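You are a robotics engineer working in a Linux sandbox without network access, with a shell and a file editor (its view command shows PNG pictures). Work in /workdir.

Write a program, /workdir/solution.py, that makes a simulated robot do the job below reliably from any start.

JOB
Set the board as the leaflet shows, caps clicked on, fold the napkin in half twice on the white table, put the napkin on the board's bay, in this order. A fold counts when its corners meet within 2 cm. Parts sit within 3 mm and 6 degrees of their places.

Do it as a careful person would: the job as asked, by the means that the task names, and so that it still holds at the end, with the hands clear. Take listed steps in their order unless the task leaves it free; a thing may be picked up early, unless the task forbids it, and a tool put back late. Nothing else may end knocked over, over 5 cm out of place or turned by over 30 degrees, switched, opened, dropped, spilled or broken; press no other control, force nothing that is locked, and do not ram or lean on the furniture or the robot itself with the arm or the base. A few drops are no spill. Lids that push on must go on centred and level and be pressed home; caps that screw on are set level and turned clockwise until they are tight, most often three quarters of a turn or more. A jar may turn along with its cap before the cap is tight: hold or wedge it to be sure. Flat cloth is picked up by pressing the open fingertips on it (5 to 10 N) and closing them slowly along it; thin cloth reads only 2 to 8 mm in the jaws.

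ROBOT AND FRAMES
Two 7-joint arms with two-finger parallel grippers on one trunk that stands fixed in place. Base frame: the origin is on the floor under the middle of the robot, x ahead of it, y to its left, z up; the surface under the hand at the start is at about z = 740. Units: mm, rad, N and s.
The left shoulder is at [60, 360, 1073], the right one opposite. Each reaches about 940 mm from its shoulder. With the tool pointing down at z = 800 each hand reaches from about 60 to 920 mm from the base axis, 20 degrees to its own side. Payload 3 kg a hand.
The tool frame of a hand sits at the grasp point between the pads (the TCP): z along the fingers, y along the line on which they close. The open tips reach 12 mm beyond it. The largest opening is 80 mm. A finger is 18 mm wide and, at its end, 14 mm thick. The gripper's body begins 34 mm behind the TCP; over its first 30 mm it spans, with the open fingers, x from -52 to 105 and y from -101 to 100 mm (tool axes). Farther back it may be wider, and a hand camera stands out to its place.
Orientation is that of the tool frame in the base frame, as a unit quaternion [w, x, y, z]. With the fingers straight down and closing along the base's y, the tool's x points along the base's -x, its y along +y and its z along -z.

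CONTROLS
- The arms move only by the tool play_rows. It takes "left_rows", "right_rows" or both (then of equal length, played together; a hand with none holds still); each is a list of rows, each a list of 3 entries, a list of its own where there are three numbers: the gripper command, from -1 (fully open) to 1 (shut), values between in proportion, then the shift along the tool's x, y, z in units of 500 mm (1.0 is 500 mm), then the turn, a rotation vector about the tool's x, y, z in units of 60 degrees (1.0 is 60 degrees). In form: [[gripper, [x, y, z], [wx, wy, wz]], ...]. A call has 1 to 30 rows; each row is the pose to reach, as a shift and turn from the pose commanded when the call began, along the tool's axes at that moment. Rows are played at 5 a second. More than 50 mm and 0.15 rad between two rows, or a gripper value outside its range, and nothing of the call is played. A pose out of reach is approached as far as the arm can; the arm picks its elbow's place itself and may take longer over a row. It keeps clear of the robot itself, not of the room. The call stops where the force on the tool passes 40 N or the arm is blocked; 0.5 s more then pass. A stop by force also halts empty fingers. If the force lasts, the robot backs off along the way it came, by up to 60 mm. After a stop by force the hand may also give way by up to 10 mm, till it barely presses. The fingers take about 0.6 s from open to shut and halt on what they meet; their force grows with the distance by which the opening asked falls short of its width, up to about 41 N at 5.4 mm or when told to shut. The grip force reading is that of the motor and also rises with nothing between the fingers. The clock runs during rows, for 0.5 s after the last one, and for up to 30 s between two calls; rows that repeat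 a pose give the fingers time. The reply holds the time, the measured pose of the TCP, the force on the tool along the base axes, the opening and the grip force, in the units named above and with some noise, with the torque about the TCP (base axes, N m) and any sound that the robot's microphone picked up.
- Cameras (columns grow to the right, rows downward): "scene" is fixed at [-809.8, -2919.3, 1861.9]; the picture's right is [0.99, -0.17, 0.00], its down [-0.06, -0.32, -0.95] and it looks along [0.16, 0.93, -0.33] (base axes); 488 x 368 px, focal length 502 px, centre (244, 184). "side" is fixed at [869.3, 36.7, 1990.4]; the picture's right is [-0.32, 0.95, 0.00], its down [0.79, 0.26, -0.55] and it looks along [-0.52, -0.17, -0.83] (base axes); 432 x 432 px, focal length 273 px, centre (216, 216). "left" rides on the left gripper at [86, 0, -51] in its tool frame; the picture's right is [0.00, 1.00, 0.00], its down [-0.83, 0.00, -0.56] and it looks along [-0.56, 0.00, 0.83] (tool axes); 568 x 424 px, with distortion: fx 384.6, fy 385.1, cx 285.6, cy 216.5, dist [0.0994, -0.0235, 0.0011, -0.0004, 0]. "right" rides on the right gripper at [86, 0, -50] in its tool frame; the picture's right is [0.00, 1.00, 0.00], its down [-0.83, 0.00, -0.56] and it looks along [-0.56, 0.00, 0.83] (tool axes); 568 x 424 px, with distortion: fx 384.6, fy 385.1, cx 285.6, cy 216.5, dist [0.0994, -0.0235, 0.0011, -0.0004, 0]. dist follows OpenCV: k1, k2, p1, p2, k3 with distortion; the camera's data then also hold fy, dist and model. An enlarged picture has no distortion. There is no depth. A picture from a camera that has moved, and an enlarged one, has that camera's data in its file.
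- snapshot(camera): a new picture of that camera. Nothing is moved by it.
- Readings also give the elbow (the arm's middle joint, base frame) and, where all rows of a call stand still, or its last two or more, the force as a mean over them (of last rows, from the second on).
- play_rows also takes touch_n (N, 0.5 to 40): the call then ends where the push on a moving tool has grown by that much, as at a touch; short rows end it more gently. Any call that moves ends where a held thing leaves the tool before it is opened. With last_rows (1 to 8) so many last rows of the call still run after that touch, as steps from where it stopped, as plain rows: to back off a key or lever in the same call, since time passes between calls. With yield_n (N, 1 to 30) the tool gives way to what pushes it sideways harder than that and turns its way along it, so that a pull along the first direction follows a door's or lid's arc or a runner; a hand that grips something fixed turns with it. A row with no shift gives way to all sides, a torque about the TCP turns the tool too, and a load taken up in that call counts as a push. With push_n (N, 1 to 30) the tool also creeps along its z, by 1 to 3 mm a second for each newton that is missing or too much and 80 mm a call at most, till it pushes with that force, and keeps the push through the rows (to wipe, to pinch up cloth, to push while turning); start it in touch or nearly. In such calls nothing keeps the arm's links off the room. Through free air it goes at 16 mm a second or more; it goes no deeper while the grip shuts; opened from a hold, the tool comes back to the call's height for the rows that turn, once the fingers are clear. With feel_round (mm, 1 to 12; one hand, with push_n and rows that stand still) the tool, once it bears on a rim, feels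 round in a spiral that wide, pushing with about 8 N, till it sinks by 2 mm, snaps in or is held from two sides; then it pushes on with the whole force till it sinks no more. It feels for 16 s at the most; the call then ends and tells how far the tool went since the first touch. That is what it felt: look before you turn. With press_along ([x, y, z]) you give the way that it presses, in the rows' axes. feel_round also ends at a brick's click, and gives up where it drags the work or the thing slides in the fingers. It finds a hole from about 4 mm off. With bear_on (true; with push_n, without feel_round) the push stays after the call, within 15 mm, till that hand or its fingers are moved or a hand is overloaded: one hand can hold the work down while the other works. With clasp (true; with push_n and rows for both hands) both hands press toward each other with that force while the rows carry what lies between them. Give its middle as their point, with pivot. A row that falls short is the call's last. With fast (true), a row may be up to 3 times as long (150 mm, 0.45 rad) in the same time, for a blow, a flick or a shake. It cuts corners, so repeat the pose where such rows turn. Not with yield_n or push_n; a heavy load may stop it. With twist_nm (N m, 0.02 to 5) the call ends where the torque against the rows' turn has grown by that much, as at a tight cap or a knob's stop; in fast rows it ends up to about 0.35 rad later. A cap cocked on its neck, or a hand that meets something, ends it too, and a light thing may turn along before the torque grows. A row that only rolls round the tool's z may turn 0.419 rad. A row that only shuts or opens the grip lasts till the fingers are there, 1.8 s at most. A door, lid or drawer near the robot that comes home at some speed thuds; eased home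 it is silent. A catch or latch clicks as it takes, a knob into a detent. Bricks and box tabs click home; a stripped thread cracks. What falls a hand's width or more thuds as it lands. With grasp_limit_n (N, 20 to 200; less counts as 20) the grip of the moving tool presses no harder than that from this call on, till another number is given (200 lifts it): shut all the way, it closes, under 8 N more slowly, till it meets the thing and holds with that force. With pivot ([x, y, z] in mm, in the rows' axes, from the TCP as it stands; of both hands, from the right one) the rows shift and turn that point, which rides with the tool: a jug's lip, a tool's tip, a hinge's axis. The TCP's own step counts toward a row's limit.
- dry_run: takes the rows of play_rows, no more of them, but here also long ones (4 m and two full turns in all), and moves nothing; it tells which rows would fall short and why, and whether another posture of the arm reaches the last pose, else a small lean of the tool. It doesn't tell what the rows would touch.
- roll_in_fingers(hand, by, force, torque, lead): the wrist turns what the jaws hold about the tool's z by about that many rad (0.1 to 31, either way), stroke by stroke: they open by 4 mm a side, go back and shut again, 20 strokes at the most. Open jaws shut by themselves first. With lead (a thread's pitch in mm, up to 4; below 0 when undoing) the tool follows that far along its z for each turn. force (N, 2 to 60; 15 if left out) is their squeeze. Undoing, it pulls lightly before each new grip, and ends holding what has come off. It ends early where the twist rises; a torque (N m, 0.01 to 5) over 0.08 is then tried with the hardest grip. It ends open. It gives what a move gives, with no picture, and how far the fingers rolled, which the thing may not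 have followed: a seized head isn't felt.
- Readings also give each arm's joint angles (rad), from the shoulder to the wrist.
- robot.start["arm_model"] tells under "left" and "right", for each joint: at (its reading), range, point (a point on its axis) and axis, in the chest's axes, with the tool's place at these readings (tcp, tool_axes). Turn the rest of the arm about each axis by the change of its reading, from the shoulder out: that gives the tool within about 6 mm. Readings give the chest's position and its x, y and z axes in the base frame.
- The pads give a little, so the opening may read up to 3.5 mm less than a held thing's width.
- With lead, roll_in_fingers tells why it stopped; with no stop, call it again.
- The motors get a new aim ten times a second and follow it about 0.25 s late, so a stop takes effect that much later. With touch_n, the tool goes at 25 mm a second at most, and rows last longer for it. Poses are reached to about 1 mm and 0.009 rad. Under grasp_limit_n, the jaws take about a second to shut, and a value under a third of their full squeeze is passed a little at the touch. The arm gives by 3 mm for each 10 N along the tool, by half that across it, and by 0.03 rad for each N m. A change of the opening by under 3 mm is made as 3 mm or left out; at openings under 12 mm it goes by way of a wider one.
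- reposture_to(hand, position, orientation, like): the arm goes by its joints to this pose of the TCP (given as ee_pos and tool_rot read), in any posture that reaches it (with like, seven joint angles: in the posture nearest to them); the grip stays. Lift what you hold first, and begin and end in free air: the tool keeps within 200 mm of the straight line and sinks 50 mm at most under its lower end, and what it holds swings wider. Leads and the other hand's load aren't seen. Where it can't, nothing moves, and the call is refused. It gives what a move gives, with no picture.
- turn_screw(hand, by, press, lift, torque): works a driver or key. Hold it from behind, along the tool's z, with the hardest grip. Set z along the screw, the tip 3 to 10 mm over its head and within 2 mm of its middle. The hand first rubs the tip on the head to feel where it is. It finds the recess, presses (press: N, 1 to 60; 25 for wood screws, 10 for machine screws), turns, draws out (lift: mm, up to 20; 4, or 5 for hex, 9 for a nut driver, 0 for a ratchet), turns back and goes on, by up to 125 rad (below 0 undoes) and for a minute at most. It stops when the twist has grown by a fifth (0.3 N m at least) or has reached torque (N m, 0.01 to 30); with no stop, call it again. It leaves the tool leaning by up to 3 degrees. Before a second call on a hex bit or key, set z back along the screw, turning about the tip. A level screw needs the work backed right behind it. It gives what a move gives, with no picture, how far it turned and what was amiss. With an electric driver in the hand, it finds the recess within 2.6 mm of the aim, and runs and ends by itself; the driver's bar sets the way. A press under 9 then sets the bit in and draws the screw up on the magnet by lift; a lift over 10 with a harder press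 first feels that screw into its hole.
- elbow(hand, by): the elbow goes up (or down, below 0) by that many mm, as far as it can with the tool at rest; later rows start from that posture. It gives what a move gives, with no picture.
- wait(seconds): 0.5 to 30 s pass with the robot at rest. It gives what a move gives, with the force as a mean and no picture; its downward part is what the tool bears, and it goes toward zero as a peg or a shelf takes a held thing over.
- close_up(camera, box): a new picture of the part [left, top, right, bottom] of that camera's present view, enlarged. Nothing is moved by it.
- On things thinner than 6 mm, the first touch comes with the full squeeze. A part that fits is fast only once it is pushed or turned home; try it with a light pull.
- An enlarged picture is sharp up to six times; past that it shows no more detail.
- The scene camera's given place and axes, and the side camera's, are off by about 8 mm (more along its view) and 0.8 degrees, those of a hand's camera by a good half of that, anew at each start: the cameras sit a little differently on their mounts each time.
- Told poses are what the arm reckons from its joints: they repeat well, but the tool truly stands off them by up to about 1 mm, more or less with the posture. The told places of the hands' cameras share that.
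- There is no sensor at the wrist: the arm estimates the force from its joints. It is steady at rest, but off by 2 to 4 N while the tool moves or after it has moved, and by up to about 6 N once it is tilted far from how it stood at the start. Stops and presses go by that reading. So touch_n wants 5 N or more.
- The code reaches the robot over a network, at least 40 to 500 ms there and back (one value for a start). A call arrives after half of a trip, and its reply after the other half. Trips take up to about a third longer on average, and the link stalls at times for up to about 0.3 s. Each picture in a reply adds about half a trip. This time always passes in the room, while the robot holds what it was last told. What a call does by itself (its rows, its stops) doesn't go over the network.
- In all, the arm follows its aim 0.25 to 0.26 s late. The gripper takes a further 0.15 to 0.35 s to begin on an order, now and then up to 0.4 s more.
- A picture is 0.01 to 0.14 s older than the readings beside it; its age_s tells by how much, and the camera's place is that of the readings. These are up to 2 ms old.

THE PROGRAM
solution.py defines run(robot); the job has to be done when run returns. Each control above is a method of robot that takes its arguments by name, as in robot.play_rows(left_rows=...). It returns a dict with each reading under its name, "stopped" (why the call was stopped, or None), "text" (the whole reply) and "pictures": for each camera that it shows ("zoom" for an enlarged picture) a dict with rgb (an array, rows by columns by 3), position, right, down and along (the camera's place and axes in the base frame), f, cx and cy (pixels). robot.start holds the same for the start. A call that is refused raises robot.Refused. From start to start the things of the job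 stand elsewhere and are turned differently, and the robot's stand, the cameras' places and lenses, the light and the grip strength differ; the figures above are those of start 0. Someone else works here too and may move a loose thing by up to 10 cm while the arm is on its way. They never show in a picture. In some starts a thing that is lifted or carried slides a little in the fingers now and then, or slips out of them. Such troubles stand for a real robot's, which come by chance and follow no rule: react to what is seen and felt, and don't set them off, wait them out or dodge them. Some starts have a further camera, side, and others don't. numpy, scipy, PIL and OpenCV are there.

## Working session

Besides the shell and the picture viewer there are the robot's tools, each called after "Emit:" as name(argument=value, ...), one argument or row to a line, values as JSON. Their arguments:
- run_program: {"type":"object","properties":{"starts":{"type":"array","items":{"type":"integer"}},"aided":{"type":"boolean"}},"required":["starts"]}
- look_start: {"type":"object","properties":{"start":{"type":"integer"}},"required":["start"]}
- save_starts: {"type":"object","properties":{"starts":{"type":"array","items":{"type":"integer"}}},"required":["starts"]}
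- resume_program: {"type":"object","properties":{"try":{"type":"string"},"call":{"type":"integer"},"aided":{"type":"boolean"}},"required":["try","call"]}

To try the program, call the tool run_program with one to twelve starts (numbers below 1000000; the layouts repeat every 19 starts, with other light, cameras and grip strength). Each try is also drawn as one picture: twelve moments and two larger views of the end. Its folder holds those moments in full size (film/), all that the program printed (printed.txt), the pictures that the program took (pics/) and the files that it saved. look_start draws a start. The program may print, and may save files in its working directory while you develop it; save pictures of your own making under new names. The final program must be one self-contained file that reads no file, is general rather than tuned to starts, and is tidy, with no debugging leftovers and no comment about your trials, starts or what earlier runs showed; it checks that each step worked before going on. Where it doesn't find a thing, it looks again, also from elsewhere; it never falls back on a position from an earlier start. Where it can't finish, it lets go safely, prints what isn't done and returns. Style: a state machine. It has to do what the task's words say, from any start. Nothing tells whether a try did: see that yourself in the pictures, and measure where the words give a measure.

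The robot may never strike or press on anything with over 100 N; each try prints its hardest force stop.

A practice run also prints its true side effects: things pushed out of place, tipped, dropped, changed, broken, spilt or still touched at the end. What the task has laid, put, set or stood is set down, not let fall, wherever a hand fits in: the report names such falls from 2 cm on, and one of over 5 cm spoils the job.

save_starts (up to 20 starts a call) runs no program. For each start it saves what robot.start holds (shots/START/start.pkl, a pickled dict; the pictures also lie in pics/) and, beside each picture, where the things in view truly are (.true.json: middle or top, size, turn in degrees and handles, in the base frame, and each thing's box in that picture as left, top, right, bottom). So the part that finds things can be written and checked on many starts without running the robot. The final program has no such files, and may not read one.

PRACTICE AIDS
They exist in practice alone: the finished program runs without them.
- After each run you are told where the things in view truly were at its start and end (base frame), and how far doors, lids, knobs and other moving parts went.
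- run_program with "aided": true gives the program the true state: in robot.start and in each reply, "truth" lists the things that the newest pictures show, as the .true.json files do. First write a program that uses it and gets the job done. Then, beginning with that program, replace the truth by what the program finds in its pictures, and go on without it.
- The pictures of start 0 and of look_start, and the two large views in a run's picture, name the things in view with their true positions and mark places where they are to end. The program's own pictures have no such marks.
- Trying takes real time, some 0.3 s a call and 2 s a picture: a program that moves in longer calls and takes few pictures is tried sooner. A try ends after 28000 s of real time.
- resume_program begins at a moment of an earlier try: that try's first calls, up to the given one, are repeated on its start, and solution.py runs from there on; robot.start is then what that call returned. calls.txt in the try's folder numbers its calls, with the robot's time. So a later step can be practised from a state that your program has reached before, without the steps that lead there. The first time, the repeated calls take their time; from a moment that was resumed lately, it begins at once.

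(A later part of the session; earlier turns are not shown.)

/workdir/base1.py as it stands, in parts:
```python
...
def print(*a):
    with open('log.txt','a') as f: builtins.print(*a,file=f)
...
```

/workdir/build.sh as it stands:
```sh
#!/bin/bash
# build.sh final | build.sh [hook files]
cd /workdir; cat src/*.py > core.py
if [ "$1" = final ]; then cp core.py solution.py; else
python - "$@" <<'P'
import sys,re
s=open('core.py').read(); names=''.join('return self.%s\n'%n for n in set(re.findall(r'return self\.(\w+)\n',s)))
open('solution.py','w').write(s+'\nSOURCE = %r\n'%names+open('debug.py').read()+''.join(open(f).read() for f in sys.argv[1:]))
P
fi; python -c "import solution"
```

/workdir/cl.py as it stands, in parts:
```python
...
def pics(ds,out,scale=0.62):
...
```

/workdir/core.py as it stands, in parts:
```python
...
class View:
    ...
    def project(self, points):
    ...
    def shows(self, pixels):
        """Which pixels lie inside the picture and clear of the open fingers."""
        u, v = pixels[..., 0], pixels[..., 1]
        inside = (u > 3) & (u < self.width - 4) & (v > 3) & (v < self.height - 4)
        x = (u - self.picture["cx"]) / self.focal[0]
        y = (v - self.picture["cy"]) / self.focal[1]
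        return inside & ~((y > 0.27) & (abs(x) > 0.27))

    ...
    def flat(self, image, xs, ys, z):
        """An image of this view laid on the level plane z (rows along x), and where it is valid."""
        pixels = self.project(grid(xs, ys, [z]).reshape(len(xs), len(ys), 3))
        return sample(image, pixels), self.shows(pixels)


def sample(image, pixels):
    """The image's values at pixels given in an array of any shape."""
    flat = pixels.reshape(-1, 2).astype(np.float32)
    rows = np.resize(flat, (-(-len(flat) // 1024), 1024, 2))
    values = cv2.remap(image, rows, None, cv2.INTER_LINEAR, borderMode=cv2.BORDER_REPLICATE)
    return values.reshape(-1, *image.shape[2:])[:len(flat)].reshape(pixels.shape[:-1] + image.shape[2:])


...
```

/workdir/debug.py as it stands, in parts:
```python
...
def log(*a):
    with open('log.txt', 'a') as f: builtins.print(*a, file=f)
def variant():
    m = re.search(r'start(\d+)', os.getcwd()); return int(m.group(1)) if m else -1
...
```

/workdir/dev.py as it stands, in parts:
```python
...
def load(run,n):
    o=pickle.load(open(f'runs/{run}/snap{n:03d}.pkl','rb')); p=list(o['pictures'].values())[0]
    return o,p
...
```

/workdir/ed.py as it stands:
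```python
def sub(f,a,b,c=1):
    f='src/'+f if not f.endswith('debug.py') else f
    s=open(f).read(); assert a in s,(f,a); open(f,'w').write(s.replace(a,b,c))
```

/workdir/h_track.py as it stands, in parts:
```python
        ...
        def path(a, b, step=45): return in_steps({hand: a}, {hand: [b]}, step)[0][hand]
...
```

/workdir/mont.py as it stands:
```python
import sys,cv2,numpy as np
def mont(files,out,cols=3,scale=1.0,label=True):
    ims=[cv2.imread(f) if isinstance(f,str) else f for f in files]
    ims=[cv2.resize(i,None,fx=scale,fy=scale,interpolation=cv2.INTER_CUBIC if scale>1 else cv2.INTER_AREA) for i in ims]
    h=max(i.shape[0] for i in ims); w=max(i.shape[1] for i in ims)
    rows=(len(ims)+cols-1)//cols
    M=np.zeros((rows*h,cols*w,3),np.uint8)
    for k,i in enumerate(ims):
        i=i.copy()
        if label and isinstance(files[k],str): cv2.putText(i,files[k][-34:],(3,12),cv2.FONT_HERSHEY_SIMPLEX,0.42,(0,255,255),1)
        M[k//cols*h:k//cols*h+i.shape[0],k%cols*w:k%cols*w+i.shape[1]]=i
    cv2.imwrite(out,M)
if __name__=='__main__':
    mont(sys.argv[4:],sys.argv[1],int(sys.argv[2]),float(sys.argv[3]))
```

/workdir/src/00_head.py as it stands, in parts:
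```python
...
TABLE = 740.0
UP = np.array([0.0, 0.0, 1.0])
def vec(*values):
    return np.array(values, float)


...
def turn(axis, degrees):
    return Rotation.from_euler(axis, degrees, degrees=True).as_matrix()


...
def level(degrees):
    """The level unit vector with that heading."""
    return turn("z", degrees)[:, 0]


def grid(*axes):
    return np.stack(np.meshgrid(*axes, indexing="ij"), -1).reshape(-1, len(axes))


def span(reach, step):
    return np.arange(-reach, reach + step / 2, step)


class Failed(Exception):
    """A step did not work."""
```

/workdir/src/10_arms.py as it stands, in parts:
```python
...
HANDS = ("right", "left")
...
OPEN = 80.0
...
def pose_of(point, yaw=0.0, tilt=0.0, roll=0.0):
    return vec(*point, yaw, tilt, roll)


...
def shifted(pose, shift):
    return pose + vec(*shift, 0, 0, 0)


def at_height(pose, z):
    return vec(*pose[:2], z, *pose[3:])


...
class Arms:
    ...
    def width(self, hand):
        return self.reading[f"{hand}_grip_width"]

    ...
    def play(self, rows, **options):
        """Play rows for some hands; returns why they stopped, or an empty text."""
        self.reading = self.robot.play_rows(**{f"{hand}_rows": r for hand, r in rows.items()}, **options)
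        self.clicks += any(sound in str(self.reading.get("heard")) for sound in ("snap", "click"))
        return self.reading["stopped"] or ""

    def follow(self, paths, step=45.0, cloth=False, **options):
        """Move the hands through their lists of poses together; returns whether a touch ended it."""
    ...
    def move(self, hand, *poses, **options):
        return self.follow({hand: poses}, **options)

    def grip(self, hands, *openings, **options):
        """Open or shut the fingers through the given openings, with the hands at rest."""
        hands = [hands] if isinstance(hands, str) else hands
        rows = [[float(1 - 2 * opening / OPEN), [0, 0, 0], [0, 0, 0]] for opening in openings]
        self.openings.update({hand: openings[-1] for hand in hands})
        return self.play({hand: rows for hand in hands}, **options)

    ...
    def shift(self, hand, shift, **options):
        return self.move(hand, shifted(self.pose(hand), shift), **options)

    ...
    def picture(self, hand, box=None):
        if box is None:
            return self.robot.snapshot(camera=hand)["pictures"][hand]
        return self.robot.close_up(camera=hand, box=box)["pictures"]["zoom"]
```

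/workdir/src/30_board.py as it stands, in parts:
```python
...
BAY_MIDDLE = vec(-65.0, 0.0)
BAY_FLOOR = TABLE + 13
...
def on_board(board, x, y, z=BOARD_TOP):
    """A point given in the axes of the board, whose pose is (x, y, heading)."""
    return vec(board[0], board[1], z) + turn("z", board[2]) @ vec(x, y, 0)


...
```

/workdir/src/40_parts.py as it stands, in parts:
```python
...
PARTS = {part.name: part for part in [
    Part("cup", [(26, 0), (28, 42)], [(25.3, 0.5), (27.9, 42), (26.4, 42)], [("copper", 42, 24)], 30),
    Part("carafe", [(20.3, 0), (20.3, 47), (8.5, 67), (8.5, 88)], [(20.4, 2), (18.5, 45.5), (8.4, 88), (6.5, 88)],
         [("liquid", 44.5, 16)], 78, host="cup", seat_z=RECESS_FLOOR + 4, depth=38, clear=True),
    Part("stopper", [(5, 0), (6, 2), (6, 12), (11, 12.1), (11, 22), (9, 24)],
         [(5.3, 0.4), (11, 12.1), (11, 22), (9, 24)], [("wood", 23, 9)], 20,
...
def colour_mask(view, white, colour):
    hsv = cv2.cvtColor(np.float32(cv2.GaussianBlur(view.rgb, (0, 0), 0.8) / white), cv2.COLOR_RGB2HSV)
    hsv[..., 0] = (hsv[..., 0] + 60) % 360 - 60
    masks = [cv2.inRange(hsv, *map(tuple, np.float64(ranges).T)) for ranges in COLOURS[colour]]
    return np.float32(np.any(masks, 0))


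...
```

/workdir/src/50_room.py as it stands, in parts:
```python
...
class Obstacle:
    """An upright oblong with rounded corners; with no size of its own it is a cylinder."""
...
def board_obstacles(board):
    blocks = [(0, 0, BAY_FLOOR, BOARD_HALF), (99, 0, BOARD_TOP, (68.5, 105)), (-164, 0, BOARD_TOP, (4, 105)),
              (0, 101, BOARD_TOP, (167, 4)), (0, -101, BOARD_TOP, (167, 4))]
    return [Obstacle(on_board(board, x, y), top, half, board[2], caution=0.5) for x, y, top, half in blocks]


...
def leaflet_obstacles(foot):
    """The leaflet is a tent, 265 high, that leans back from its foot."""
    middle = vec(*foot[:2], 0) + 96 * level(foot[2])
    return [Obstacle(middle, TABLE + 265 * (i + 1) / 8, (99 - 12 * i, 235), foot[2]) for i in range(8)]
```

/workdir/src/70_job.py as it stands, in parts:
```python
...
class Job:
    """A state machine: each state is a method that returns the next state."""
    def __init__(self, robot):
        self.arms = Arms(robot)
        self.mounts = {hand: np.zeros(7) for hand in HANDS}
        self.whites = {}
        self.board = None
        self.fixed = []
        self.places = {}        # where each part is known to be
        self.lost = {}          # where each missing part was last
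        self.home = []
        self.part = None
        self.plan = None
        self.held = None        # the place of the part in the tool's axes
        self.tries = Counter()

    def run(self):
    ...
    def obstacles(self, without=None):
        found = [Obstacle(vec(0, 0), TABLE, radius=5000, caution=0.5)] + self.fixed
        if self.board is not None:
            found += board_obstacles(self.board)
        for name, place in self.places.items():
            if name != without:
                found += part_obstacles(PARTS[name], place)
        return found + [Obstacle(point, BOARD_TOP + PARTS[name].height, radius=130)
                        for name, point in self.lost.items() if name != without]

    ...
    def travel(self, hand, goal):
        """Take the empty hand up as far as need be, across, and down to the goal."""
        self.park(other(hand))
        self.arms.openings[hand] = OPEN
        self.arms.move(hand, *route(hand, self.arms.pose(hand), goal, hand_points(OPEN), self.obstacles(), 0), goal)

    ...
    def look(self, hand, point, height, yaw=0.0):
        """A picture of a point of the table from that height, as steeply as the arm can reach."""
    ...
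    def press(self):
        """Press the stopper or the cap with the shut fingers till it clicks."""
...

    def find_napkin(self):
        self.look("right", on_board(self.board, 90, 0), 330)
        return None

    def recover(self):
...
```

```bash
cd /workdir && python cl.py 028 0.3 | grep -E "==|fold1|fold2|turned|bay|^\{" | cut -c1-170 | head -70; cat runs/028_start475/printed.txt | tail -5; ls runs/028_start475; grep -A25 '"napkin"' shots/0/*left.true.json 2>/dev/null | head -60 | tr -d ' \n'; ls shots/0
```

```text
== runs/028_start475
{}
  fold1       [[513,260,741],[509,0,741],[515,1,742],[510,260,742]] 757.0 0.54 spread 260 | 79.9/0.0 79.9/0.0
  fold2       [[512,0,747],[509,2,741],[515,2,741],[507,-7,741]] 767.0 0.27 spread 12 | 79.5/0.0
  turned      [[393,150,749],[400,148,741],[394,148,741],[401,157,741]] 766.0 0.27 spread 13 | 79.5/0.1
  bay         [[398,-86,760],[411,-91,754],[407,-89,754],[408,-83,755]] 776.0 0.24 spread 15 | 79.5/0.1
== runs/028_start480
{}
  fold1       [[562,260,741],[559,0,741],[564,2,742],[560,260,742]] 757.0 0.53 spread 260 | 80.0/0.0 80.0/0.1
  fold2       [[560,-1,745],[560,5,741],[565,7,741],[556,-7,741]] 764.0 0.27 spread 17 | 80.0/0.0
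  turned      [[442,151,747],[447,147,741],[442,145,742],[450,158,741]] 762.0 0.26 spread 15 | 80.0/0.1
  bay         [[444,-88,761],[445,-86,754],[443,-92,754],[453,-85,755]] 776.0 0.26 spread 12 | 79.6/0.0
== runs/028_start481
{'dx': 50}
  fold1       [[561,211,741],[562,-49,741],[564,-48,742],[559,210,742]] 757.0 0.53 spread 260 | 80.0/0.2 79.6/0.1
  fold2       [[559,-51,746],[562,-43,741],[564,-43,742],[561,-56,741]] 761.0 0.27 spread 13 | 79.4/0.1
  turned      [[445,102,746],[446,95,741],[444,95,742],[447,107,741]] 760.0 0.26 spread 12 | 79.4/0.0
  bay         [[468,-118,761],[468,-114,754],[467,-118,755],[473,-115,755]] 775.0 0.27 spread 8 | 79.7/0.1
== runs/028_start492
{'dx': 30}
  fold1       [[512,211,741],[510,-50,741],[516,-50,742],[510,210,742]] 757.0 0.53 spread 261 | 80.0/0.0 80.0/0.2
  fold2       [[508,-41,746],[511,-49,741],[517,-49,742],[507,-50,743]] 766.0 0.28 spread 13 | 80.0/0.1
  turned      [[397,90,746],[400,97,741],[394,98,742],[402,98,743]] 770.0 0.27 spread 10 | 80.0/0.0
  bay         [[412,-141,760],[413,-123,754],[408,-128,755],[424,-135,756]] 780.0 0.27 spread 19 | 80.0/0.0
== runs/028_start494
{'wr': 47, 'ins': 33}
  fold1       [[512,258,741],[509,-2,741],[514,1,742],[509,257,743]] 757.0 0.53 spread 260 | 79.8/0.0 80.1/0.0
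  fold2       [[511,-8,749],[509,-1,741],[513,0,741],[507,-13,741]] 760.0 0.27 spread 14 | 80.1/0.0
  turned      [[392,155,749],[396,149,741],[393,148,741],[398,160,741]] 760.0 0.27 spread 13 | 80.1/0.0
  bay         [[394,-92,764],[412,-75,754],[399,-98,754],[404,-85,754]] 778.0 0.26 spread 27 | 80.1/0.0
== runs/028_start499
{'wr': 61, 'ins': 47}
  fold1       [[560,260,741],[558,0,741],[564,1,741],[558,260,742]] 757.0 0.53 spread 260 | 80.0/0.0 80.0/0.1
  fold2       [[558,-1,744],[559,1,741],[565,2,741],[556,-8,741]] 773.0 0.27 spread 13 | 80.0/0.1
  turned      [[441,150,748],[445,148,741],[438,147,741],[447,156,741]] 771.0 0.26 spread 13 | 80.0/0.1
  bay         [[473,-71,764],[496,-62,764],[468,-77,754],[482,-71,754]] 789.0 0.25 spread 33 | 80.0/0.1
== runs/028_start500
{'wr': 47, 'ins': 33, 'dx': 48}
  fold1       [[562,211,741],[560,-50,741],[566,-50,742],[560,210,742]] 756.0 0.53 spread 261 | 80.1/0.0 80.1/0.0
  fold2       [[552,-48,744],[560,-48,741],[566,-50,742],[560,-53,742]] 770.0 0.27 spread 14 | 80.1/0.0
  turned      [[446,94,744],[448,97,741],[443,99,742],[447,101,742]] 767.0 0.27 spread 7 | 80.1/0.1
  bay         [[469,-128,756],[498,-111,766],[477,-117,754],[477,-121,755]] 780.0 0.27 spread 35 | 80.1/0.1
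== runs/028_start511
{'fr': 24}
  fold1       [[512,211,741],[510,-50,741],[515,-49,741],[509,210,742]] 757.0 0.53 spread 261 | 80.1/0.0 80.1/0.1
  fold2       [[510,-50,744],[510,-46,741],[514,-46,742],[508,-56,741]] 762.0 0.27 spread 12 | 79.6/0.0
  turned      [[394,98,749],[398,95,741],[393,94,741],[398,104,741]] 761.0 0.28 spread 11 | 79.6/0.1
  bay         [[380,-150,762],[396,-133,754],[396,-137,754],[399,-127,754]] 779.0 0.28 spread 31 | 80.1/0.0
== runs/028_start513
{'wr': 60, 'ins': 46, 'rr': 2, 'dx': 48}
  fold1       [[509,261,741],[513,1,741],[514,1,742],[507,258,742]] 757.0 0.54 spread 260 | 80.1/0.2 80.1/0.0
  fold2       [[508,-5,745],[512,5,741],[513,5,742],[508,-8,741]] 761.0 0.27 spread 14 | 80.1/0.1
  turned      [[397,152,745],[395,143,741],[394,143,742],[399,156,741]] 760.0 0.27 spread 14 | 80.1/0.1
  bay         [[407,-79,759],[408,-79,754],[406,-89,755],[412,-77,754]] 781.0 0.24 spread 13 | 80.1/0.1
== runs/028_start518
{'turn': 90, 'wr': 38, 'ins': 29, 'fr': 18, 'rr': 4, 'dx': 0}
  fold1       [[561,259,741],[559,-1,741],[564,1,742],[559,259,742]] 757.0 0.53 spread 260 | 80.1/0.1 80.1/0.0
  fold2       [[560,-1,744],[559,-1,741],[564,0,741],[557,-7,741]] 771.0 0.27 spread 10 | 80.1/0.1
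  turned      [[566,131,744],[566,129,741],[565,134,741],[572,128,741]] 771.0 0.26 spread 9 | 80.1/0.0
  bay         [[571,-106,761],[451,-7,767],[473,-8,765],[551,-97,754]] 789.0 0.3 spread 156 | 79.6/0.0
== runs/028_start519
{'turn': 90, 'wr': 38, 'ins': 29, 'fr': 18, 'rr': 4, 'dx': 15}
  fold1       [[562,210,741],[561,-51,741],[565,-50,742],[560,209,742]] 757.0 0.53 spread 261 | 80.1/0.1 80.1/0.1
  fold2       [[556,-53,744],[560,-48,741],[564,-48,742],[558,-58,741]] 764.0 0.27 spread 12 | 80.1/0.1
  turned      [[566,81,744],[564,78,741],[564,82,742],[573,76,741]] 763.0 0.27 spread 11 | 80.1/0.0
  bay         [[573,-153,761],[572,-155,754],[571,-157,755],[578,-160,755]] 780.0 0.26 spread 10 | 80.1/0.0
== runs/028_start530
{'turn': 90, 'wr': 42, 'ins': 33, 'fr': 18, 'rr': 4, 'dx': 0}
  fold1       [[511,211,741],[510,-50,741],[515,-50,742],[510,210,742]] 757.0 0.53 spread 261 | 80.1/0.0 80.1/0.0
  fold2       [[505,-50,744],[510,-47,741],[516,-48,742],[507,-57,741]] 769.0 0.27 spread 13 | 79.8/0.0
calls.txt
film
film.png
log.txt
pics
printed.txt
snap001.pkl
snap002.pkl
snap003.pkl
snap004.pkl
snap005.pkl
snap006.pkl
solution.py
pics
start.pkl
```

View /workdir/start0/pics/000_side.png

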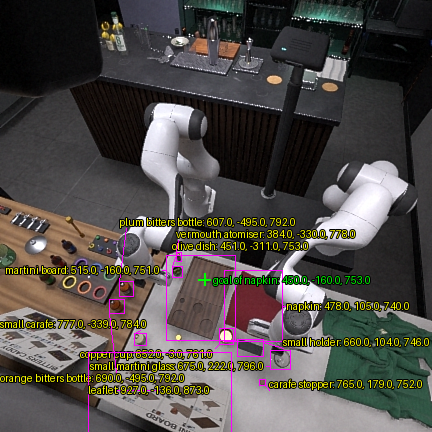

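```bash
cd /workdir && python - <<'E'
import pickle,json
o=pickle.load(open('runs/028_start475/snap006.pkl','rb'))
for t in o['truth']:
    if 'napkin' in t['name'] or 'goal' in t['name']: print(t)
import cl
cl.pics(['runs/028_start475','runs/028_start499','runs/028_start494'],'v/a.png',0.9)
E
```

```text
{'name': 'napkin', 'centre': [465.0, -145.0, 760.0], 'corners': [[404.0, -178.0, 768.0], [522.0, -196.0, 774.0], [539.0, -94.0, 754.0], [398.0, -86.0, 760.0]], 'top_z': 776.0, 'own_corners': [[398.0, -86.0, 760.0], [411.0, -91.0, 754.0], [407.0, -89.0, 754.0], [408.0, -83.0, 755.0]], 'lies_open': 0.24}
```

View /workdir/v/a.png

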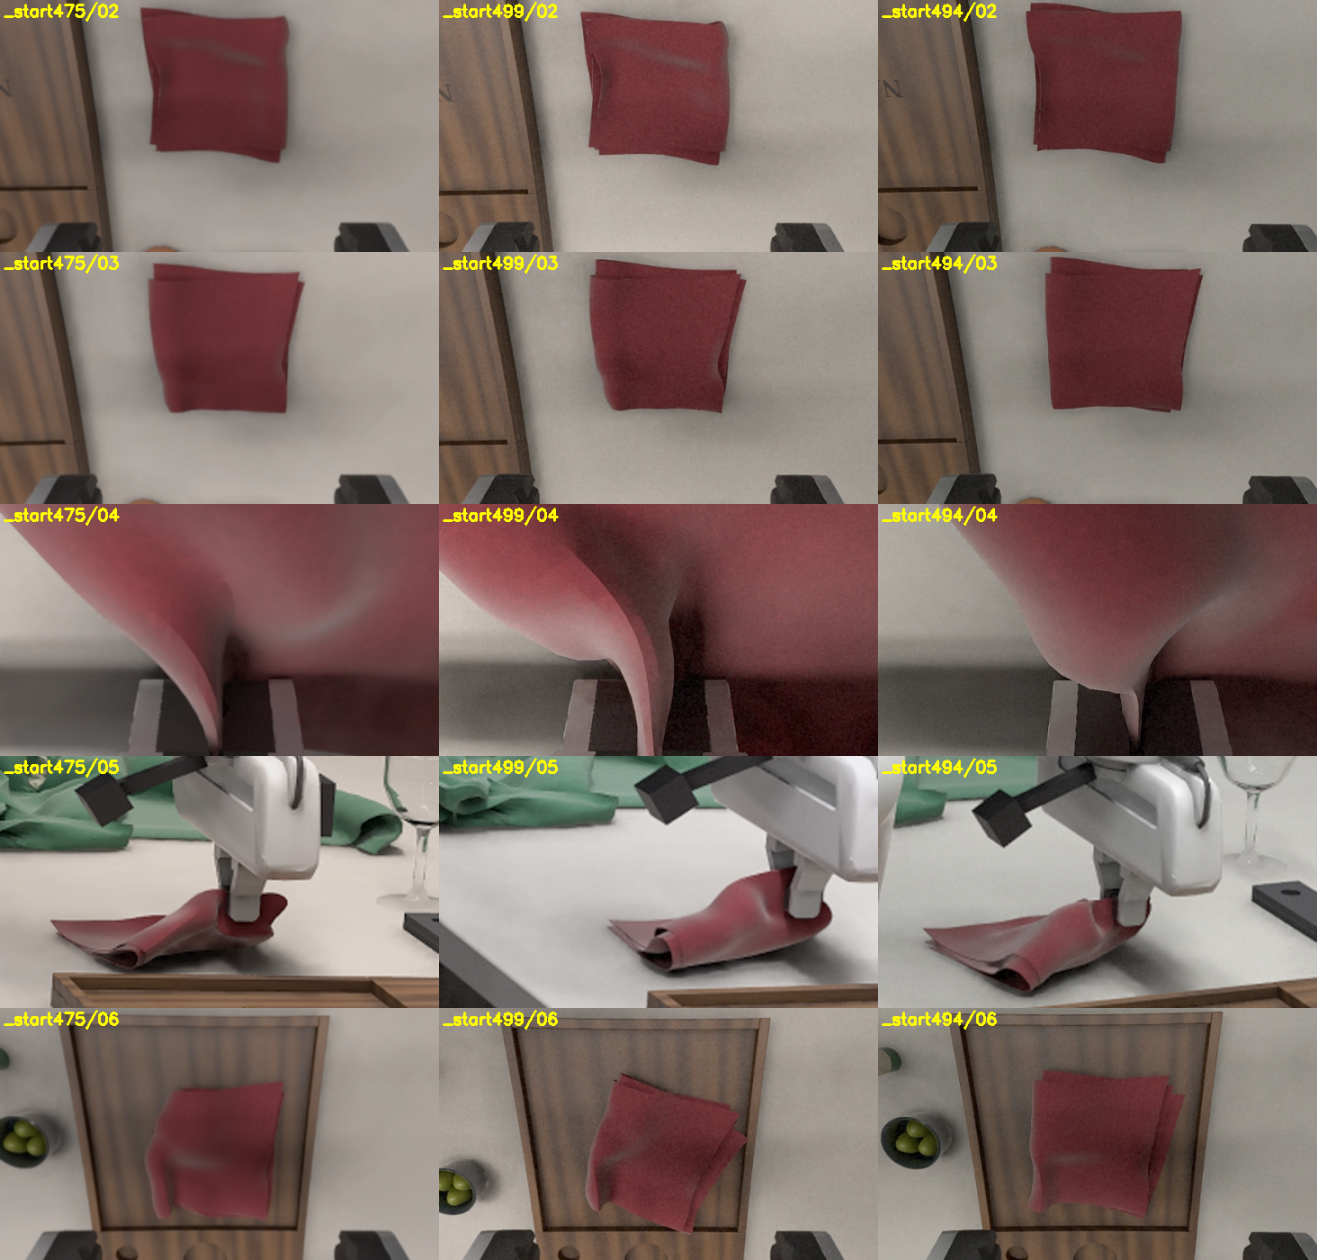

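```bash
cd /workdir && tail -4 runs/028_start475/log.txt | cut -c1-150; grep -E "STAGE|snap" -A1 runs/028_start475/log.txt | grep -oE "STAGE.*|t=[0-9.]+ r=[0-9]+" | tr '\n' ' '; echo; python - <<'E'
import json,glob,pickle,numpy as np
np.set_printoptions(suppress=True,precision=0,linewidth=200)
for s in range(19):
    T={}
    for f in glob.glob(f'shots/{s}/pics/*.true.json'):
        j=json.load(open(f)); j=j if isinstance(j,list) else j.get('things',j)
        for t in j: T[t['name']]=t
    B=np.array(T['martini board']['centre'][:2]); n=T.get('napkin')
    C=np.array(n['own_corners'])[:,:2]-B
    sh=[k for k in T if 'shirt' in k]
    print(s,B,C.astype(int).tolist(),'holder',np.array(T['small holder']['centre'][:2])-B if 'small holder' in T else None, T.get('small holder',{}).get('turn'),'shirt',[ (np.array(T[k]['corners'])[:,:2]-B).min(0) for k in sh])
E
```

```text
move t=102.4 r=381  l [489.9, -191.0, 862.8] F=[1.4, 1.1, -0.8] w=49.5 gf=0.2
move t=103.8 r=383  l [425.5, -140.2, 939.5] F=[1.5, -0.1, 3.0] w=79.5 gf=0.1
STAGE bay
   snap 6 left [[398, -86, 760], [411, -91, 754], [407, -89, 754], [408, -83, 755]] 776.0 0.24
STAGE fold1 t=28.2 r=89 t=30.5 r=93 STAGE fold2 t=61.5 r=187 t=64.7 r=191 STAGE turned t=79.5 r=245 t=81.2 r=248 STAGE swept t=92.5 r=313 STAGE lifted t=97.8 r=355 STAGE bay 
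0 [ 515. -160.] [[-170, 401], [-174, 141], [89, 134], [93, 394]] holder [145. 264.] None shirt []
1 [ 565. -110.] [[-170, 401], [-174, 141], [89, 134], [93, 394]] holder [145. 264.] None shirt []
2 [ 565. -210.] [[-182, 463], [-201, 204], [60, 180], [80, 439]] holder None None shirt [array([-156.,  534.])]
3 [665. -60.] [[-170, 401], [-174, 141], [89, 134], [93, 394]] holder [145. 264.] None shirt []
4 [ 615. -110.] [[-170, 401], [-174, 141], [89, 134], [93, 394]] holder [145. 264.] None shirt []
5 [ 565. -160.] [[-203, 384], [-163, 128], [97, 165], [57, 422]] holder [152. 284.] None shirt [array([-156.,  535.])]
6 [ 565. -210.] [[-169, 449], [-188, 190], [74, 168], [93, 427]] holder [145. 264.] None shirt []
7 [ 465. -210.] [[-180, 422], [-206, 163], [55, 134], [81, 392]] holder [138. 298.] None shirt []
8 [ 615. -160.] [[-170, 401], [-174, 141], [89, 134], [93, 394]] holder [145. 264.] None shirt [array([-156.,  534.])]
9 [ 615. -110.] [[-170, 401], [-174, 141], [89, 134], [93, 394]] holder [145. 264.] None shirt []
10 [ 615. -160.] [[-161, 480], [-177, 221], [85, 201], [101, 460]] holder [145. 264.] None shirt []
11 [ 515. -160.] [[-170, 401], [-174, 141], [89, 134], [93, 394]] holder [145. 264.] None shirt []
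12 [565. -10.] [[-170, 401], [-174, 141], [89, 134], [92, 394]] holder [145. 264.] None shirt []
13 [ 565. -210.] [[-170, 401], [-174, 141], [89, 134], [93, 394]] holder [145. 264.] None shirt []
14 [ 565. -110.] [[-170, 401], [-174, 141], [89, 134], [93, 394]] holder [145. 264.] None shirt []
15 [ 615. -160.] [[-170, 401], [-174, 141], [89, 134], [93, 394]] holder [145. 264.] None shirt []
16 [ 465. -160.] [[-170, 401], [-174, 141], [89, 134], [93, 394]] holder [145. 264.] None shirt []
17 [ 515. -210.] [[-202, 396], [-175, 137], [86, 161], [60, 419]] holder [145. 264.] None shirt []
18 [615. -60.] [[-189, 446], [-167, 187], [95, 206], [73, 465]] holder None None shirt []
```

```bash
cd /workdir && for r in 026 027; do python cl.py $r 0.3 | grep -E "==|turned|bay|swept|lifted|^\{" | cut -c1-150; done
```

```text
== runs/026_start361
== runs/027_start418
{}
  turned      [[458,149,744],[458,144,741],[455,149,742],[466,149,742]] 765.0 0.28 spread 11 | 79.6/0.1
  swept       [[455,144,744],[456,139,741],[453,143,742],[464,144,742]] 768.0 0.24 spread 11 | 3.6/9.1
  lifted      [[452,128,744],[455,126,741],[451,130,742],[462,129,742]] 802.0 0.21 spread 11 | 3.4/8.0
  bay         [[449,-71,760],[452,-68,754],[452,-73,755],[461,-76,755]] 785.0 0.26 spread 14 | 79.6/0.0
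== runs/027_start423
{'wr': 70, 'ins': 56}
  turned      [[505,141,744],[509,146,741],[505,150,742],[512,143,743]] 771.0 0.28 spread 10 | 79.8/0.0
  swept       [[516,137,744],[514,140,741],[511,144,742],[520,137,742]] 779.0 0.23 spread 11 | 4.8/6.6
  lifted      [[517,124,744],[511,137,741],[508,141,742],[518,130,743]] 811.0 0.24 spread 19 | 4.1/4.8
  bay         [[509,-73,761],[490,-46,770],[498,-56,768],[512,-72,761]] 771.0 0.3 spread 35 | 79.5/0.0
== runs/027_start424
{'wr': 46, 'ins': 32}
  turned      [[502,102,748],[507,95,741],[503,99,741],[513,102,741]] 764.0 0.28 spread 13 | 79.6/0.0
  swept       [[502,103,748],[507,95,741],[503,99,741],[513,102,741]] 761.0 0.28 spread 13 | 0.0/26.0
  lifted      [[502,103,748],[507,95,741],[503,99,741],[513,102,741]] 763.0 0.28 spread 13 | 0.0/26.9
  bay         [[502,103,748],[507,95,741],[503,99,741],[513,102,741]] 763.0 0.28 spread 13 | 80.1/0.0
== runs/027_start435
{'wr': 80, 'ins': 26, 'fr': 7, 'yw': 90}
  turned      [[452,101,749],[454,95,741],[452,98,742],[461,101,741]] 760.0 0.28 spread 12 | 79.9/0.0
  swept       [[456,93,750],[462,89,741],[460,91,742],[471,94,741]] 773.0 0.23 spread 18 | 4.6/1.5
  lifted      [[486,63,741],[483,55,741],[483,57,741],[496,55,741]] 826.0 0.16 spread 13 | 3.1/40.0
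  bay         [[468,-125,762],[460,-123,754],[462,-126,755],[481,-127,754]] 787.0 0.26 spread 21 | 79.4/0.2
== runs/027_start437
{'wr': 80, 'ins': 36, 'fr': 7, 'yw': 90}
  turned      [[458,144,747],[461,143,741],[457,147,742],[464,146,742]] 772.0 0.28 spread 8 | 80.0/0.1
  swept       [[463,141,743],[462,142,741],[462,143,742],[469,139,742]] 775.0 0.2 spread 8 | 6.4/5.6
  lifted      [[469,123,743],[465,126,740],[468,129,741],[474,121,743]] 811.0 0.16 spread 11 | 3.4/31.0
  bay         [[443,-80,754],[465,-76,754],[455,-73,754],[462,-80,755]] 798.0 0.19 spread 22 | 79.5/0.1
== runs/027_start442
{'wr': 80, 'ins': 44, 'yw': 90}
  turned      [[506,144,745],[506,146,741],[505,150,742],[511,147,742]] 766.0 0.28 spread 7 | 79.9/0.1
  swept       [[495,139,765],[508,144,741],[506,148,742],[510,139,743]] 779.0 0.2 spread 28 | 3.9/34.6
  lifted      [[501,128,772],[509,123,741],[507,132,742],[513,117,742]] 813.0 0.17 spread 34 | 3.6/35.3
  bay         [[500,-72,770],[524,-80,754],[496,-66,754],[512,-76,754]] 795.0 0.21 spread 31 | 79.7/0.1
== runs/027_start443
{'turn': 90, 'wr': 42, 'ins': 34, 'fr': 18, 'rr': 2}
  turned      [[568,67,749],[563,70,741],[563,72,742],[574,67,741]] 760.0 0.27 spread 12 | 80.0/0.1
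  swept       [[566,72,748],[560,77,741],[560,80,742],[572,75,741]] 762.0 0.24 spread 13 | 4.3/8.8
  lifted      [[562,58,744],[556,63,741],[556,65,742],[567,61,741]] 796.0 0.23 spread 12 | 2.5/40.4
  bay         [[558,-153,757],[549,-140,754],[547,-142,755],[560,-148,754]] 775.0 0.27 spread 16 | 80.0/0.0
== runs/027_start454
{'turn': 90, 'wr': 36, 'ins': 28, 'fr': 18, 'rr': 4}
  turned      [[512,68,748],[515,68,741],[516,73,742],[518,66,742]] 777.0 0.27 spread 9 | 80.0/0.1
  swept       [[516,56,748],[514,63,741],[516,67,742],[518,60,742]] 778.0 0.25 spread 13 | 10.4/26.9
  lifted      [[515,43,744],[512,52,741],[514,55,742],[516,48,742]] 807.0 0.23 spread 12 | 2.8/5.0
  bay         [[505,-160,763],[502,-148,754],[503,-149,754],[506,-156,755]] 790.0 0.25 spread 15 | 79.8/0.1
== runs/027_start456
{'turn': 90, 'wr': 42, 'ins': 34, 'fr': 18, 'rr': 2, 'dx': -35}
  turned      [[509,117,745],[512,121,741],[512,125,742],[515,114,742]] 768.0 0.28 spread 11 | 80.0/0.1
  swept       [[501,121,750],[507,124,741],[507,129,742],[508,117,742]] 766.0 0.25 spread 13 | 4.4/9.8
  lifted      [[497,107,746],[500,113,741],[500,117,742],[502,105,742]] 789.0 0.25 spread 12 | 3.2/6.6
  bay         [[485,-79,758],[445,-49,769],[458,-53,770],[475,-70,758]] 780.0 0.26 spread 51 | 80.0/0.1
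== runs/027_start461
{'turn': 180, 'wr': 54, 'ins': 40, 'fr': 26}
  turned      [[444,126,749],[444,119,741],[443,120,742],[448,131,741]] 761.0 0.27 spread 13 | 80.0/0.1
  swept       [[445,119,753],[447,120,741],[445,121,742],[451,133,741]] 766.0 0.23 spread 19 | 2.6/36.4
  lifted      [[445,109,751],[449,112,741],[447,113,742],[454,124,741]] 789.0 0.22 spread 20 | 2.6/35.5
  bay         [[438,-98,764],[441,-89,754],[442,-90,755],[449,-81,755]] 778.0 0.25 spread 22 | 80.0/0.1
== runs/027_start462
{'turn': 180, 'wr': 54, 'ins': 40, 'fr': 14, 'dx': 40}
  turned      [[441,76,745],[445,70,741],[440,69,741],[448,80,741]] 760.0 0.27 spread 14 | 79.4/0.0
  swept       [[441,75,745],[445,66,741],[440,65,741],[447,77,741]] 762.0 0.23 spread 14 | 12.4/41.9
  lifted      [[434,41,745],[433,36,741],[430,34,741],[439,43,741]] 795.0 0.21 spread 13 | 3.1/18.9
  bay         [[441,-153,761],[441,-149,754],[438,-156,755],[450,-152,755]] 782.0 0.26 spread 13 | 80.0/0.1
== runs/027_start473
{'turn': 180, 'wr': 50, 'ins': 12, 'fr': 10, 'yw': 90}
  turned      [[393,74,749],[395,70,741],[391,70,741],[396,80,741]] 761.0 0.27 spread 11 | 79.4/0.0
  swept       [[384,43,754],[404,69,741],[401,71,742],[404,76,747]] 771.0 0.23 spread 39 | 1.8/28.9
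  lifted      [[384,27,744],[413,62,741],[410,64,742],[414,68,742]] 794.0 0.24 spread 51 | 1.8/29.4
  bay         [[374,-168,756],[412,-128,754],[412,-124,755],[416,-119,755]] 784.0 0.28 spread 65 | 79.8/0.1
```

```bash
cd /workdir
cat > src/60_cloth.py <<'E'
# ---------------------------------------------------------------- the napkin

NAPKIN = 261.0
TIPS_DOWN = TABLE + 13      # height of the grasp point with the fingertips on flat cloth


@dataclass
class Outline:
    """The napkin's border as seen from above, and the least oblong round it."""
    border: np.ndarray
    middle: np.ndarray
    angle: float
    size: np.ndarray
    area: float
    whole: bool

    def point(self, x, y, z=TABLE):
        """A point given in the oblong's axes."""
        return vec(*self.middle[:2], z) + turn("z", self.angle) @ vec(x, y, 0)

    def edge(self, direction, beside, width):
        """How far the border lies from the middle in a direction, in a lane that is off to its left."""
        out, left = ((self.border - self.middle[:2]) @ turn("z", direction)[:2, :2]).T
        return float(np.median(out[(out > 0) & (abs(left - beside) < width / 2)]))

    def fits(self, size, tolerance):
        return bool((abs(self.size - size) < tolerance).all() and self.area > 0.8 * self.size.prod())


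def napkin_outline(views, white, near, z, angle):
    """The outline of the red cloth near a point, with the oblong's axes nearest to that angle; or None."""
    xs, ys = near[0] + span(330, 1), near[1] + span(400, 1)
    red, seen = 0.0, 0.0
    for view in views:
        mask, valid = view.flat(colour_mask(view, white, "red"), xs, ys, z)
        red, seen = red + mask * valid, seen + valid
    mask = cv2.morphologyEx(np.uint8(red > 0.55 * seen), cv2.MORPH_OPEN, np.ones((3, 3)))
    mask = cv2.morphologyEx(mask, cv2.MORPH_CLOSE, np.ones((5, 5)))
    borders = cv2.findContours(mask, cv2.RETR_EXTERNAL, cv2.CHAIN_APPROX_NONE)[0]
    cells = max(borders, key=cv2.contourArea, default=None)
    if cells is None or cv2.contourArea(cells) < 3000:
        return None
    rows, columns = cells[:, 0, 1], cells[:, 0, 0]
    whole = bool(cv2.erode(np.uint8(seen > 0), np.ones((7, 7)), borderValue=0)[rows, columns].all())
    border = np.c_[xs[rows], ys[columns]]
    angle += (cv2.minAreaRect(np.float32(border))[2] - angle + 45) % 90 - 45
    axes = turn("z", angle)[:2, :2]
    low, high = (border @ axes).min(0), (border @ axes).max(0)
    return Outline(border, vec(*axes @ (low + high) / 2, TABLE), angle, high - low + 1, cv2.contourArea(cells), whole)


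def lies_as_seen(view, white, outline, z):
    """Whether a close picture shows the napkin within the outline that was found before."""
    points = outline.middle + grid(span(220, 3), span(220, 3), [z - TABLE])
    depth = np.array([cv2.pointPolygonTest(np.float32(outline.border[::8]), tuple(p[:2]), True) for p in points])
    pixels = view.project(points)
    telling = view.shows(pixels) & (abs(depth) > 7) & (abs(depth) < 25)
    red = sample(colour_mask(view, white, "red"), pixels[telling]) > 0.5
    return bool(np.mean(red == (depth[telling] > 0)) > 0.85)


E
python - <<'E'
import sys; sys.path.insert(0,'.')
from ed import sub
sub('70_job.py','''    def find_napkin(self):
        self.look("right", on_board(self.board, 90, 0), 330)
        return None
''','''    # ------------------------------------------------------------ the napkin

    def see_napkin(self, near, angle, height=300, z=TABLE + 3):
        """Look at the napkin from above, and from more places till all of it has been seen."""
        views = []
        for x, y in [(0, 0)] + [(x, y) for y in (0, 150, -150) for x in (-100, 100)]:
            views.append(self.look("left", near + vec(x, y, 0), height if len(views) == 0 else 400))
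            self.napkin = napkin_outline(views, self.whites["left"], near, z, angle)
            if self.napkin and self.napkin.whole:
                self.note = (self.napkin.middle, self.napkin.angle, self.napkin.size, self.napkin.area / self.napkin.size.prod())
                return self.napkin
        raise Failed("the napkin is not to be seen")

    def find_napkin(self):
        self.part = None
        napkin = self.see_napkin(on_board(self.board, -45, 300, TABLE), self.board[2], 400, TABLE + 1)
        if not napkin.fits(NAPKIN, 12):
            raise Failed("the napkin does not lie flat")
        return self.pinch_middle

    def bear_on(self, poses, opening, force):
        """Set the open fingertips down on the cloth and press."""
        arms = self.arms
        arms.openings.update({hand: opening for hand in poses})
        for above, step in ((40, 45), (7, 17), (0, 3)):
            arms.follow({hand: [shifted(pose, above * UP)] for hand, pose in poses.items()}, step=step)
        arms.grip(list(poses), *[opening] * 4, push_n=force, grasp_limit_n=200)

    def sweep(self, way, force, last):
        """Close the left hand along the cloth, while the finger ahead keeps it pinned."""
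        arms = self.arms
        start, first = arms.pose("left"), arms.openings["left"]
        openings = np.repeat(np.linspace(first, 12, 9)[1:], 2)
        poses = [shifted(start, way * (first - opening) / 2) for opening in openings]
        arms.play({"left": arms.rows("left", poses, openings)}, push_n=force)
        arms.grip("left", last, last, push_n=force)

    def side_by_side(self, middle, angle, z, apart=232):
        """Poses of both hands on a line across the napkin, closing along the angle, cameras outward."""
        return {hand: pose_of(vec(*middle[:2], z) + side * apart / 2 * level(angle + 90), angle - side * 90)
                for hand, side in zip(HANDS, (-1, 1))}

    def pinch_middle(self):
        """Pinch up the napkin's middle line with both hands."""
        arms, napkin = self.arms, self.napkin
        middle = napkin.point(2.5, 0)
        self.travel("left", self.side_by_side(middle, napkin.angle, TABLE + 200, 260)["left"])
        arms.move("right", self.side_by_side(middle, napkin.angle, TABLE + 200, 260)["right"])
        self.bear_on(self.side_by_side(middle, napkin.angle, TIPS_DOWN), 54, 10)
        arms.grip(HANDS, 0, 0, push_n=10)
        self.note = ([arms.width(hand) for hand in HANDS],)
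        return self.first_fold

    def first_fold(self):
        """Lift the napkin by its middle, so that its halves hang together, and lay it down again."""
        arms, napkin = self.arms, self.napkin
        hang = (NAPKIN - 54) / 2
        top = TIPS_DOWN + hang + 21
        end = on_board(self.board, -115, 290)
        moves = [(napkin.point(2.5, 0), napkin.angle, top, 12), (on_board(self.board, -115 + 1.35 * hang, 290), self.board[2], top, 6),
                 (end, self.board[2], TIPS_DOWN + 5, 10.5)]
        for middle, angle, z, step in moves:
            arms.follow({hand: [pose] for hand, pose in self.side_by_side(middle, angle, z).items()}, step=step, cloth=True)
        arms.grip(HANDS, 30, OPEN, OPEN)
        arms.follow({hand: [pose] for hand, pose in self.side_by_side(end, self.board[2], TABLE + 180).items()}, step=36)
        return self.check_first_fold

    def check_first_fold(self):
        napkin = self.see_napkin(on_board(self.board, -65, 290, TABLE), self.board[2], 330)
        if not napkin.fits(vec(NAPKIN / 2, NAPKIN), 14):
            raise Failed("the first fold is not true")
        return self.pinch_end

    def pinch_end(self):
        """Take both layers of the folded napkin's left end."""
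        arms, napkin = self.arms, self.napkin
        x = napkin.edge(napkin.angle, 0, 200) - 63.5
        end = napkin.edge(napkin.angle + 90, -x, 30)
        pose = pose_of(napkin.point(x, end + 5 - 53 / 2, TIPS_DOWN), napkin.angle, 0, -1.2)
        self.travel("left", shifted(pose, 60 * UP))
        self.bear_on({"left": pose}, 53, 8)
        self.sweep(-level(napkin.angle + 90), 8, 4)
        self.note = (napkin.point(x + 62, end), arms.width("left"))
        return self.second_fold

    def second_fold(self):
        """Carry that end over in an arc, and lay it on the other end."""
        arms, napkin = self.arms, self.napkin
        along, start = level(napkin.angle + 90), arms.pose("left")
        x = napkin.edge(napkin.angle, 0, 200) - 1.5
        left, right = napkin.edge(napkin.angle + 90, 30 - x, 50), -napkin.edge(napkin.angle - 90, x - 30, 50)
        radius = (start[:3] - napkin.point(0, (left + right) / 2)) @ along
        arc = [pose_of(vec(*start[:2], TIPS_DOWN + 1 + 12 * t) + 0.9 * radius * np.sin(np.pi * t) * UP
                       - (radius + 0.5) * (1 - np.cos(np.pi * t)) * along, napkin.angle)
               for t in np.linspace(0, 1, 25)[1:]]
        arms.move("left", *arc, cloth=True)
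        arms.grip("left", 20, 40, 40)
        arms.shift("left", 70 * UP, step=20)
        corner = pose_of(napkin.point(x - 14, right + 16, TIPS_DOWN + 4), napkin.angle - 90)
        arms.openings["left"] = 30
        arms.move("left", shifted(corner, 43 * UP))
        arms.move("left", corner, step=8)
        arms.grip("left", *[30] * 4, push_n=5)
        arms.shift("left", 60 * UP, step=8)
        self.note = (napkin.point(x, right), radius)
        return self.check_second_fold

    def check_second_fold(self):
        napkin = self.see_napkin(self.napkin.point(0, -65), self.napkin.angle, 270)
        if not napkin.fits(NAPKIN / 2, 20):
            raise Failed("the second fold is not true")
        return self.turn_napkin

    def slide_napkin(self, goal, angle, floor=TABLE):
        """Press on the folded napkin's middle, and slide and turn it to the goal."""
        arms, napkin = self.arms, self.napkin
        swing = angle - napkin.angle
        pose = pose_of(napkin.point(0, 0, floor + 17), -swing / 2)
        self.travel("left", shifted(pose, 60 * UP))
        self.bear_on({"left": pose}, 60, 8)
        arms.move("left", pose_of(vec(*goal[:2], arms.pose("left")[2]), swing / 2), step=5, push_n=8)
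        arms.shift("left", 70 * UP, step=20)

    def turn_napkin(self):
        """Turn the napkin so that its closed corner, where all layers join, points at the bay."""
        goal = on_board(self.board, BAY_MIDDLE[0], 250, TABLE)
        self.slide_napkin(goal, self.board[2] + 135)
        self.see_napkin(goal, self.board[2] + 135, 270, TABLE + 5)
        return self.pinch_corner

    def pinch_corner(self):
        arms, napkin = self.arms, self.napkin
        back = level(napkin.angle - 45)
        depth = (napkin.border - napkin.middle[:2]) @ back[:2]
        inside = self.P["ins"]
        lane = napkin.border[abs(depth - depth.min() - 22) < 3].mean(0)
        tip = vec(*lane, TIPS_DOWN + 3) - 22 * back
        opening = inside + 14
        pose = pose_of(tip + (inside - opening / 2) * back, napkin.angle - 135, 0, self.P["rr"])
        self.travel("left", shifted(pose, 60 * UP))
        self.bear_on({"left": pose}, opening, self.P["f"])
        self.sweep(back, self.P["f"], 0)
        self.note = (tip, arms.width("left"), depth.min(), depth.max())
        return self.drag_into_bay

    def drag_into_bay(self):
        """Lift that corner over the board's rim and draw the rest after it."""
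        arms, start = self.arms, self.arms.pose("left")
        z = self.P["z"]
        end = pose_of(on_board(self.board, BAY_MIDDLE[0], self.P["end"], z), self.board[2])
        back = level(self.board[2] + 90)
        arms.move("left", at_height(shifted(start, -8 * back), z), step=8, cloth=True)
        self.probe("lifted")
        arms.move("left", shifted(end, 25 * back), step=10, cloth=True)
        arms.move("left", at_height(end, BAY_FLOOR + 19), step=6, cloth=True)
        arms.grip("left", 20, 40, 40)
        arms.shift("left", 80 * UP, step=20)
        return self.square_napkin

    def square_napkin(self):
        middle = on_board(self.board, *BAY_MIDDLE, TABLE)
        self.see_napkin(middle, self.board[2] + 135, 280, BAY_FLOOR + 4)
        self.slide_napkin(middle, self.board[2] + self.P["sq"], BAY_FLOOR)
        self.see_napkin(middle, self.board[2] + self.P["sq"], 280, BAY_FLOOR + 4)
        return None

    def probe(self, tag):
        pass
''')
sub('70_job.py','''        self.tries = Counter()
''','''        self.napkin = None
        self.tries = Counter()
''')
sub('70_job.py','''            found += board_obstacles(self.board)
''','''            found += board_obstacles(self.board)
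        if self.napkin:
            found.append(Obstacle(self.napkin.middle, TABLE + 35, self.napkin.size / 2, self.napkin.angle))
''')
E
cat > h_cloth.py <<'E'
BASE = dict(ins=42, f=14, rr=0, z=794, end=-70, sq=180)
def probe(self, tag):
    log('PROBE', tag); self.arms.picture('left')
Job.probe = probe
def HOOK(job):
    job.P = {**BASE, **VAR.get(variant(), {})}; log('PARAM', VAR.get(variant(), {}))
    def survey():
        job.home = list(PARTS)
        B = job.board
        job.fixed = leaflet_obstacles(vec(B[0] + 240, B[1] + 25, 0)) + [Obstacle(on_board(B, 0, -600), TABLE + 112, (600, 480), B[2]), Obstacle(on_board(B, 300, 300), TABLE + 112, (150, 400), B[2])]
        return job.find_napkin
    job.survey = survey
    def recover(): return None
    job.recover = recover
E
python - <<'E'
ok=[s for s in range(592,700) if s%19 in (0,5,6,17)]
print(ok)
V=[{},{},{},{},dict(ins=36),dict(ins=36),dict(ins=48),dict(ins=48),dict(z=815),dict(z=815),dict(sq=90),dict(f=9,sq=90)]
open('/workdir/h_var.py','w').write('VAR = %r\n'%dict(zip(ok,V)))
print(ok[:12])
E
./build.sh h_cloth.py h_var.py
```

```text
[594, 595, 606, 608, 613, 614, 625, 627, 632, 633, 644, 646, 651, 652, 663, 665, 670, 671, 682, 684, 689, 690]
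[594, 595, 606, 608, 613, 614, 625, 627, 632, 633, 644, 646]
```

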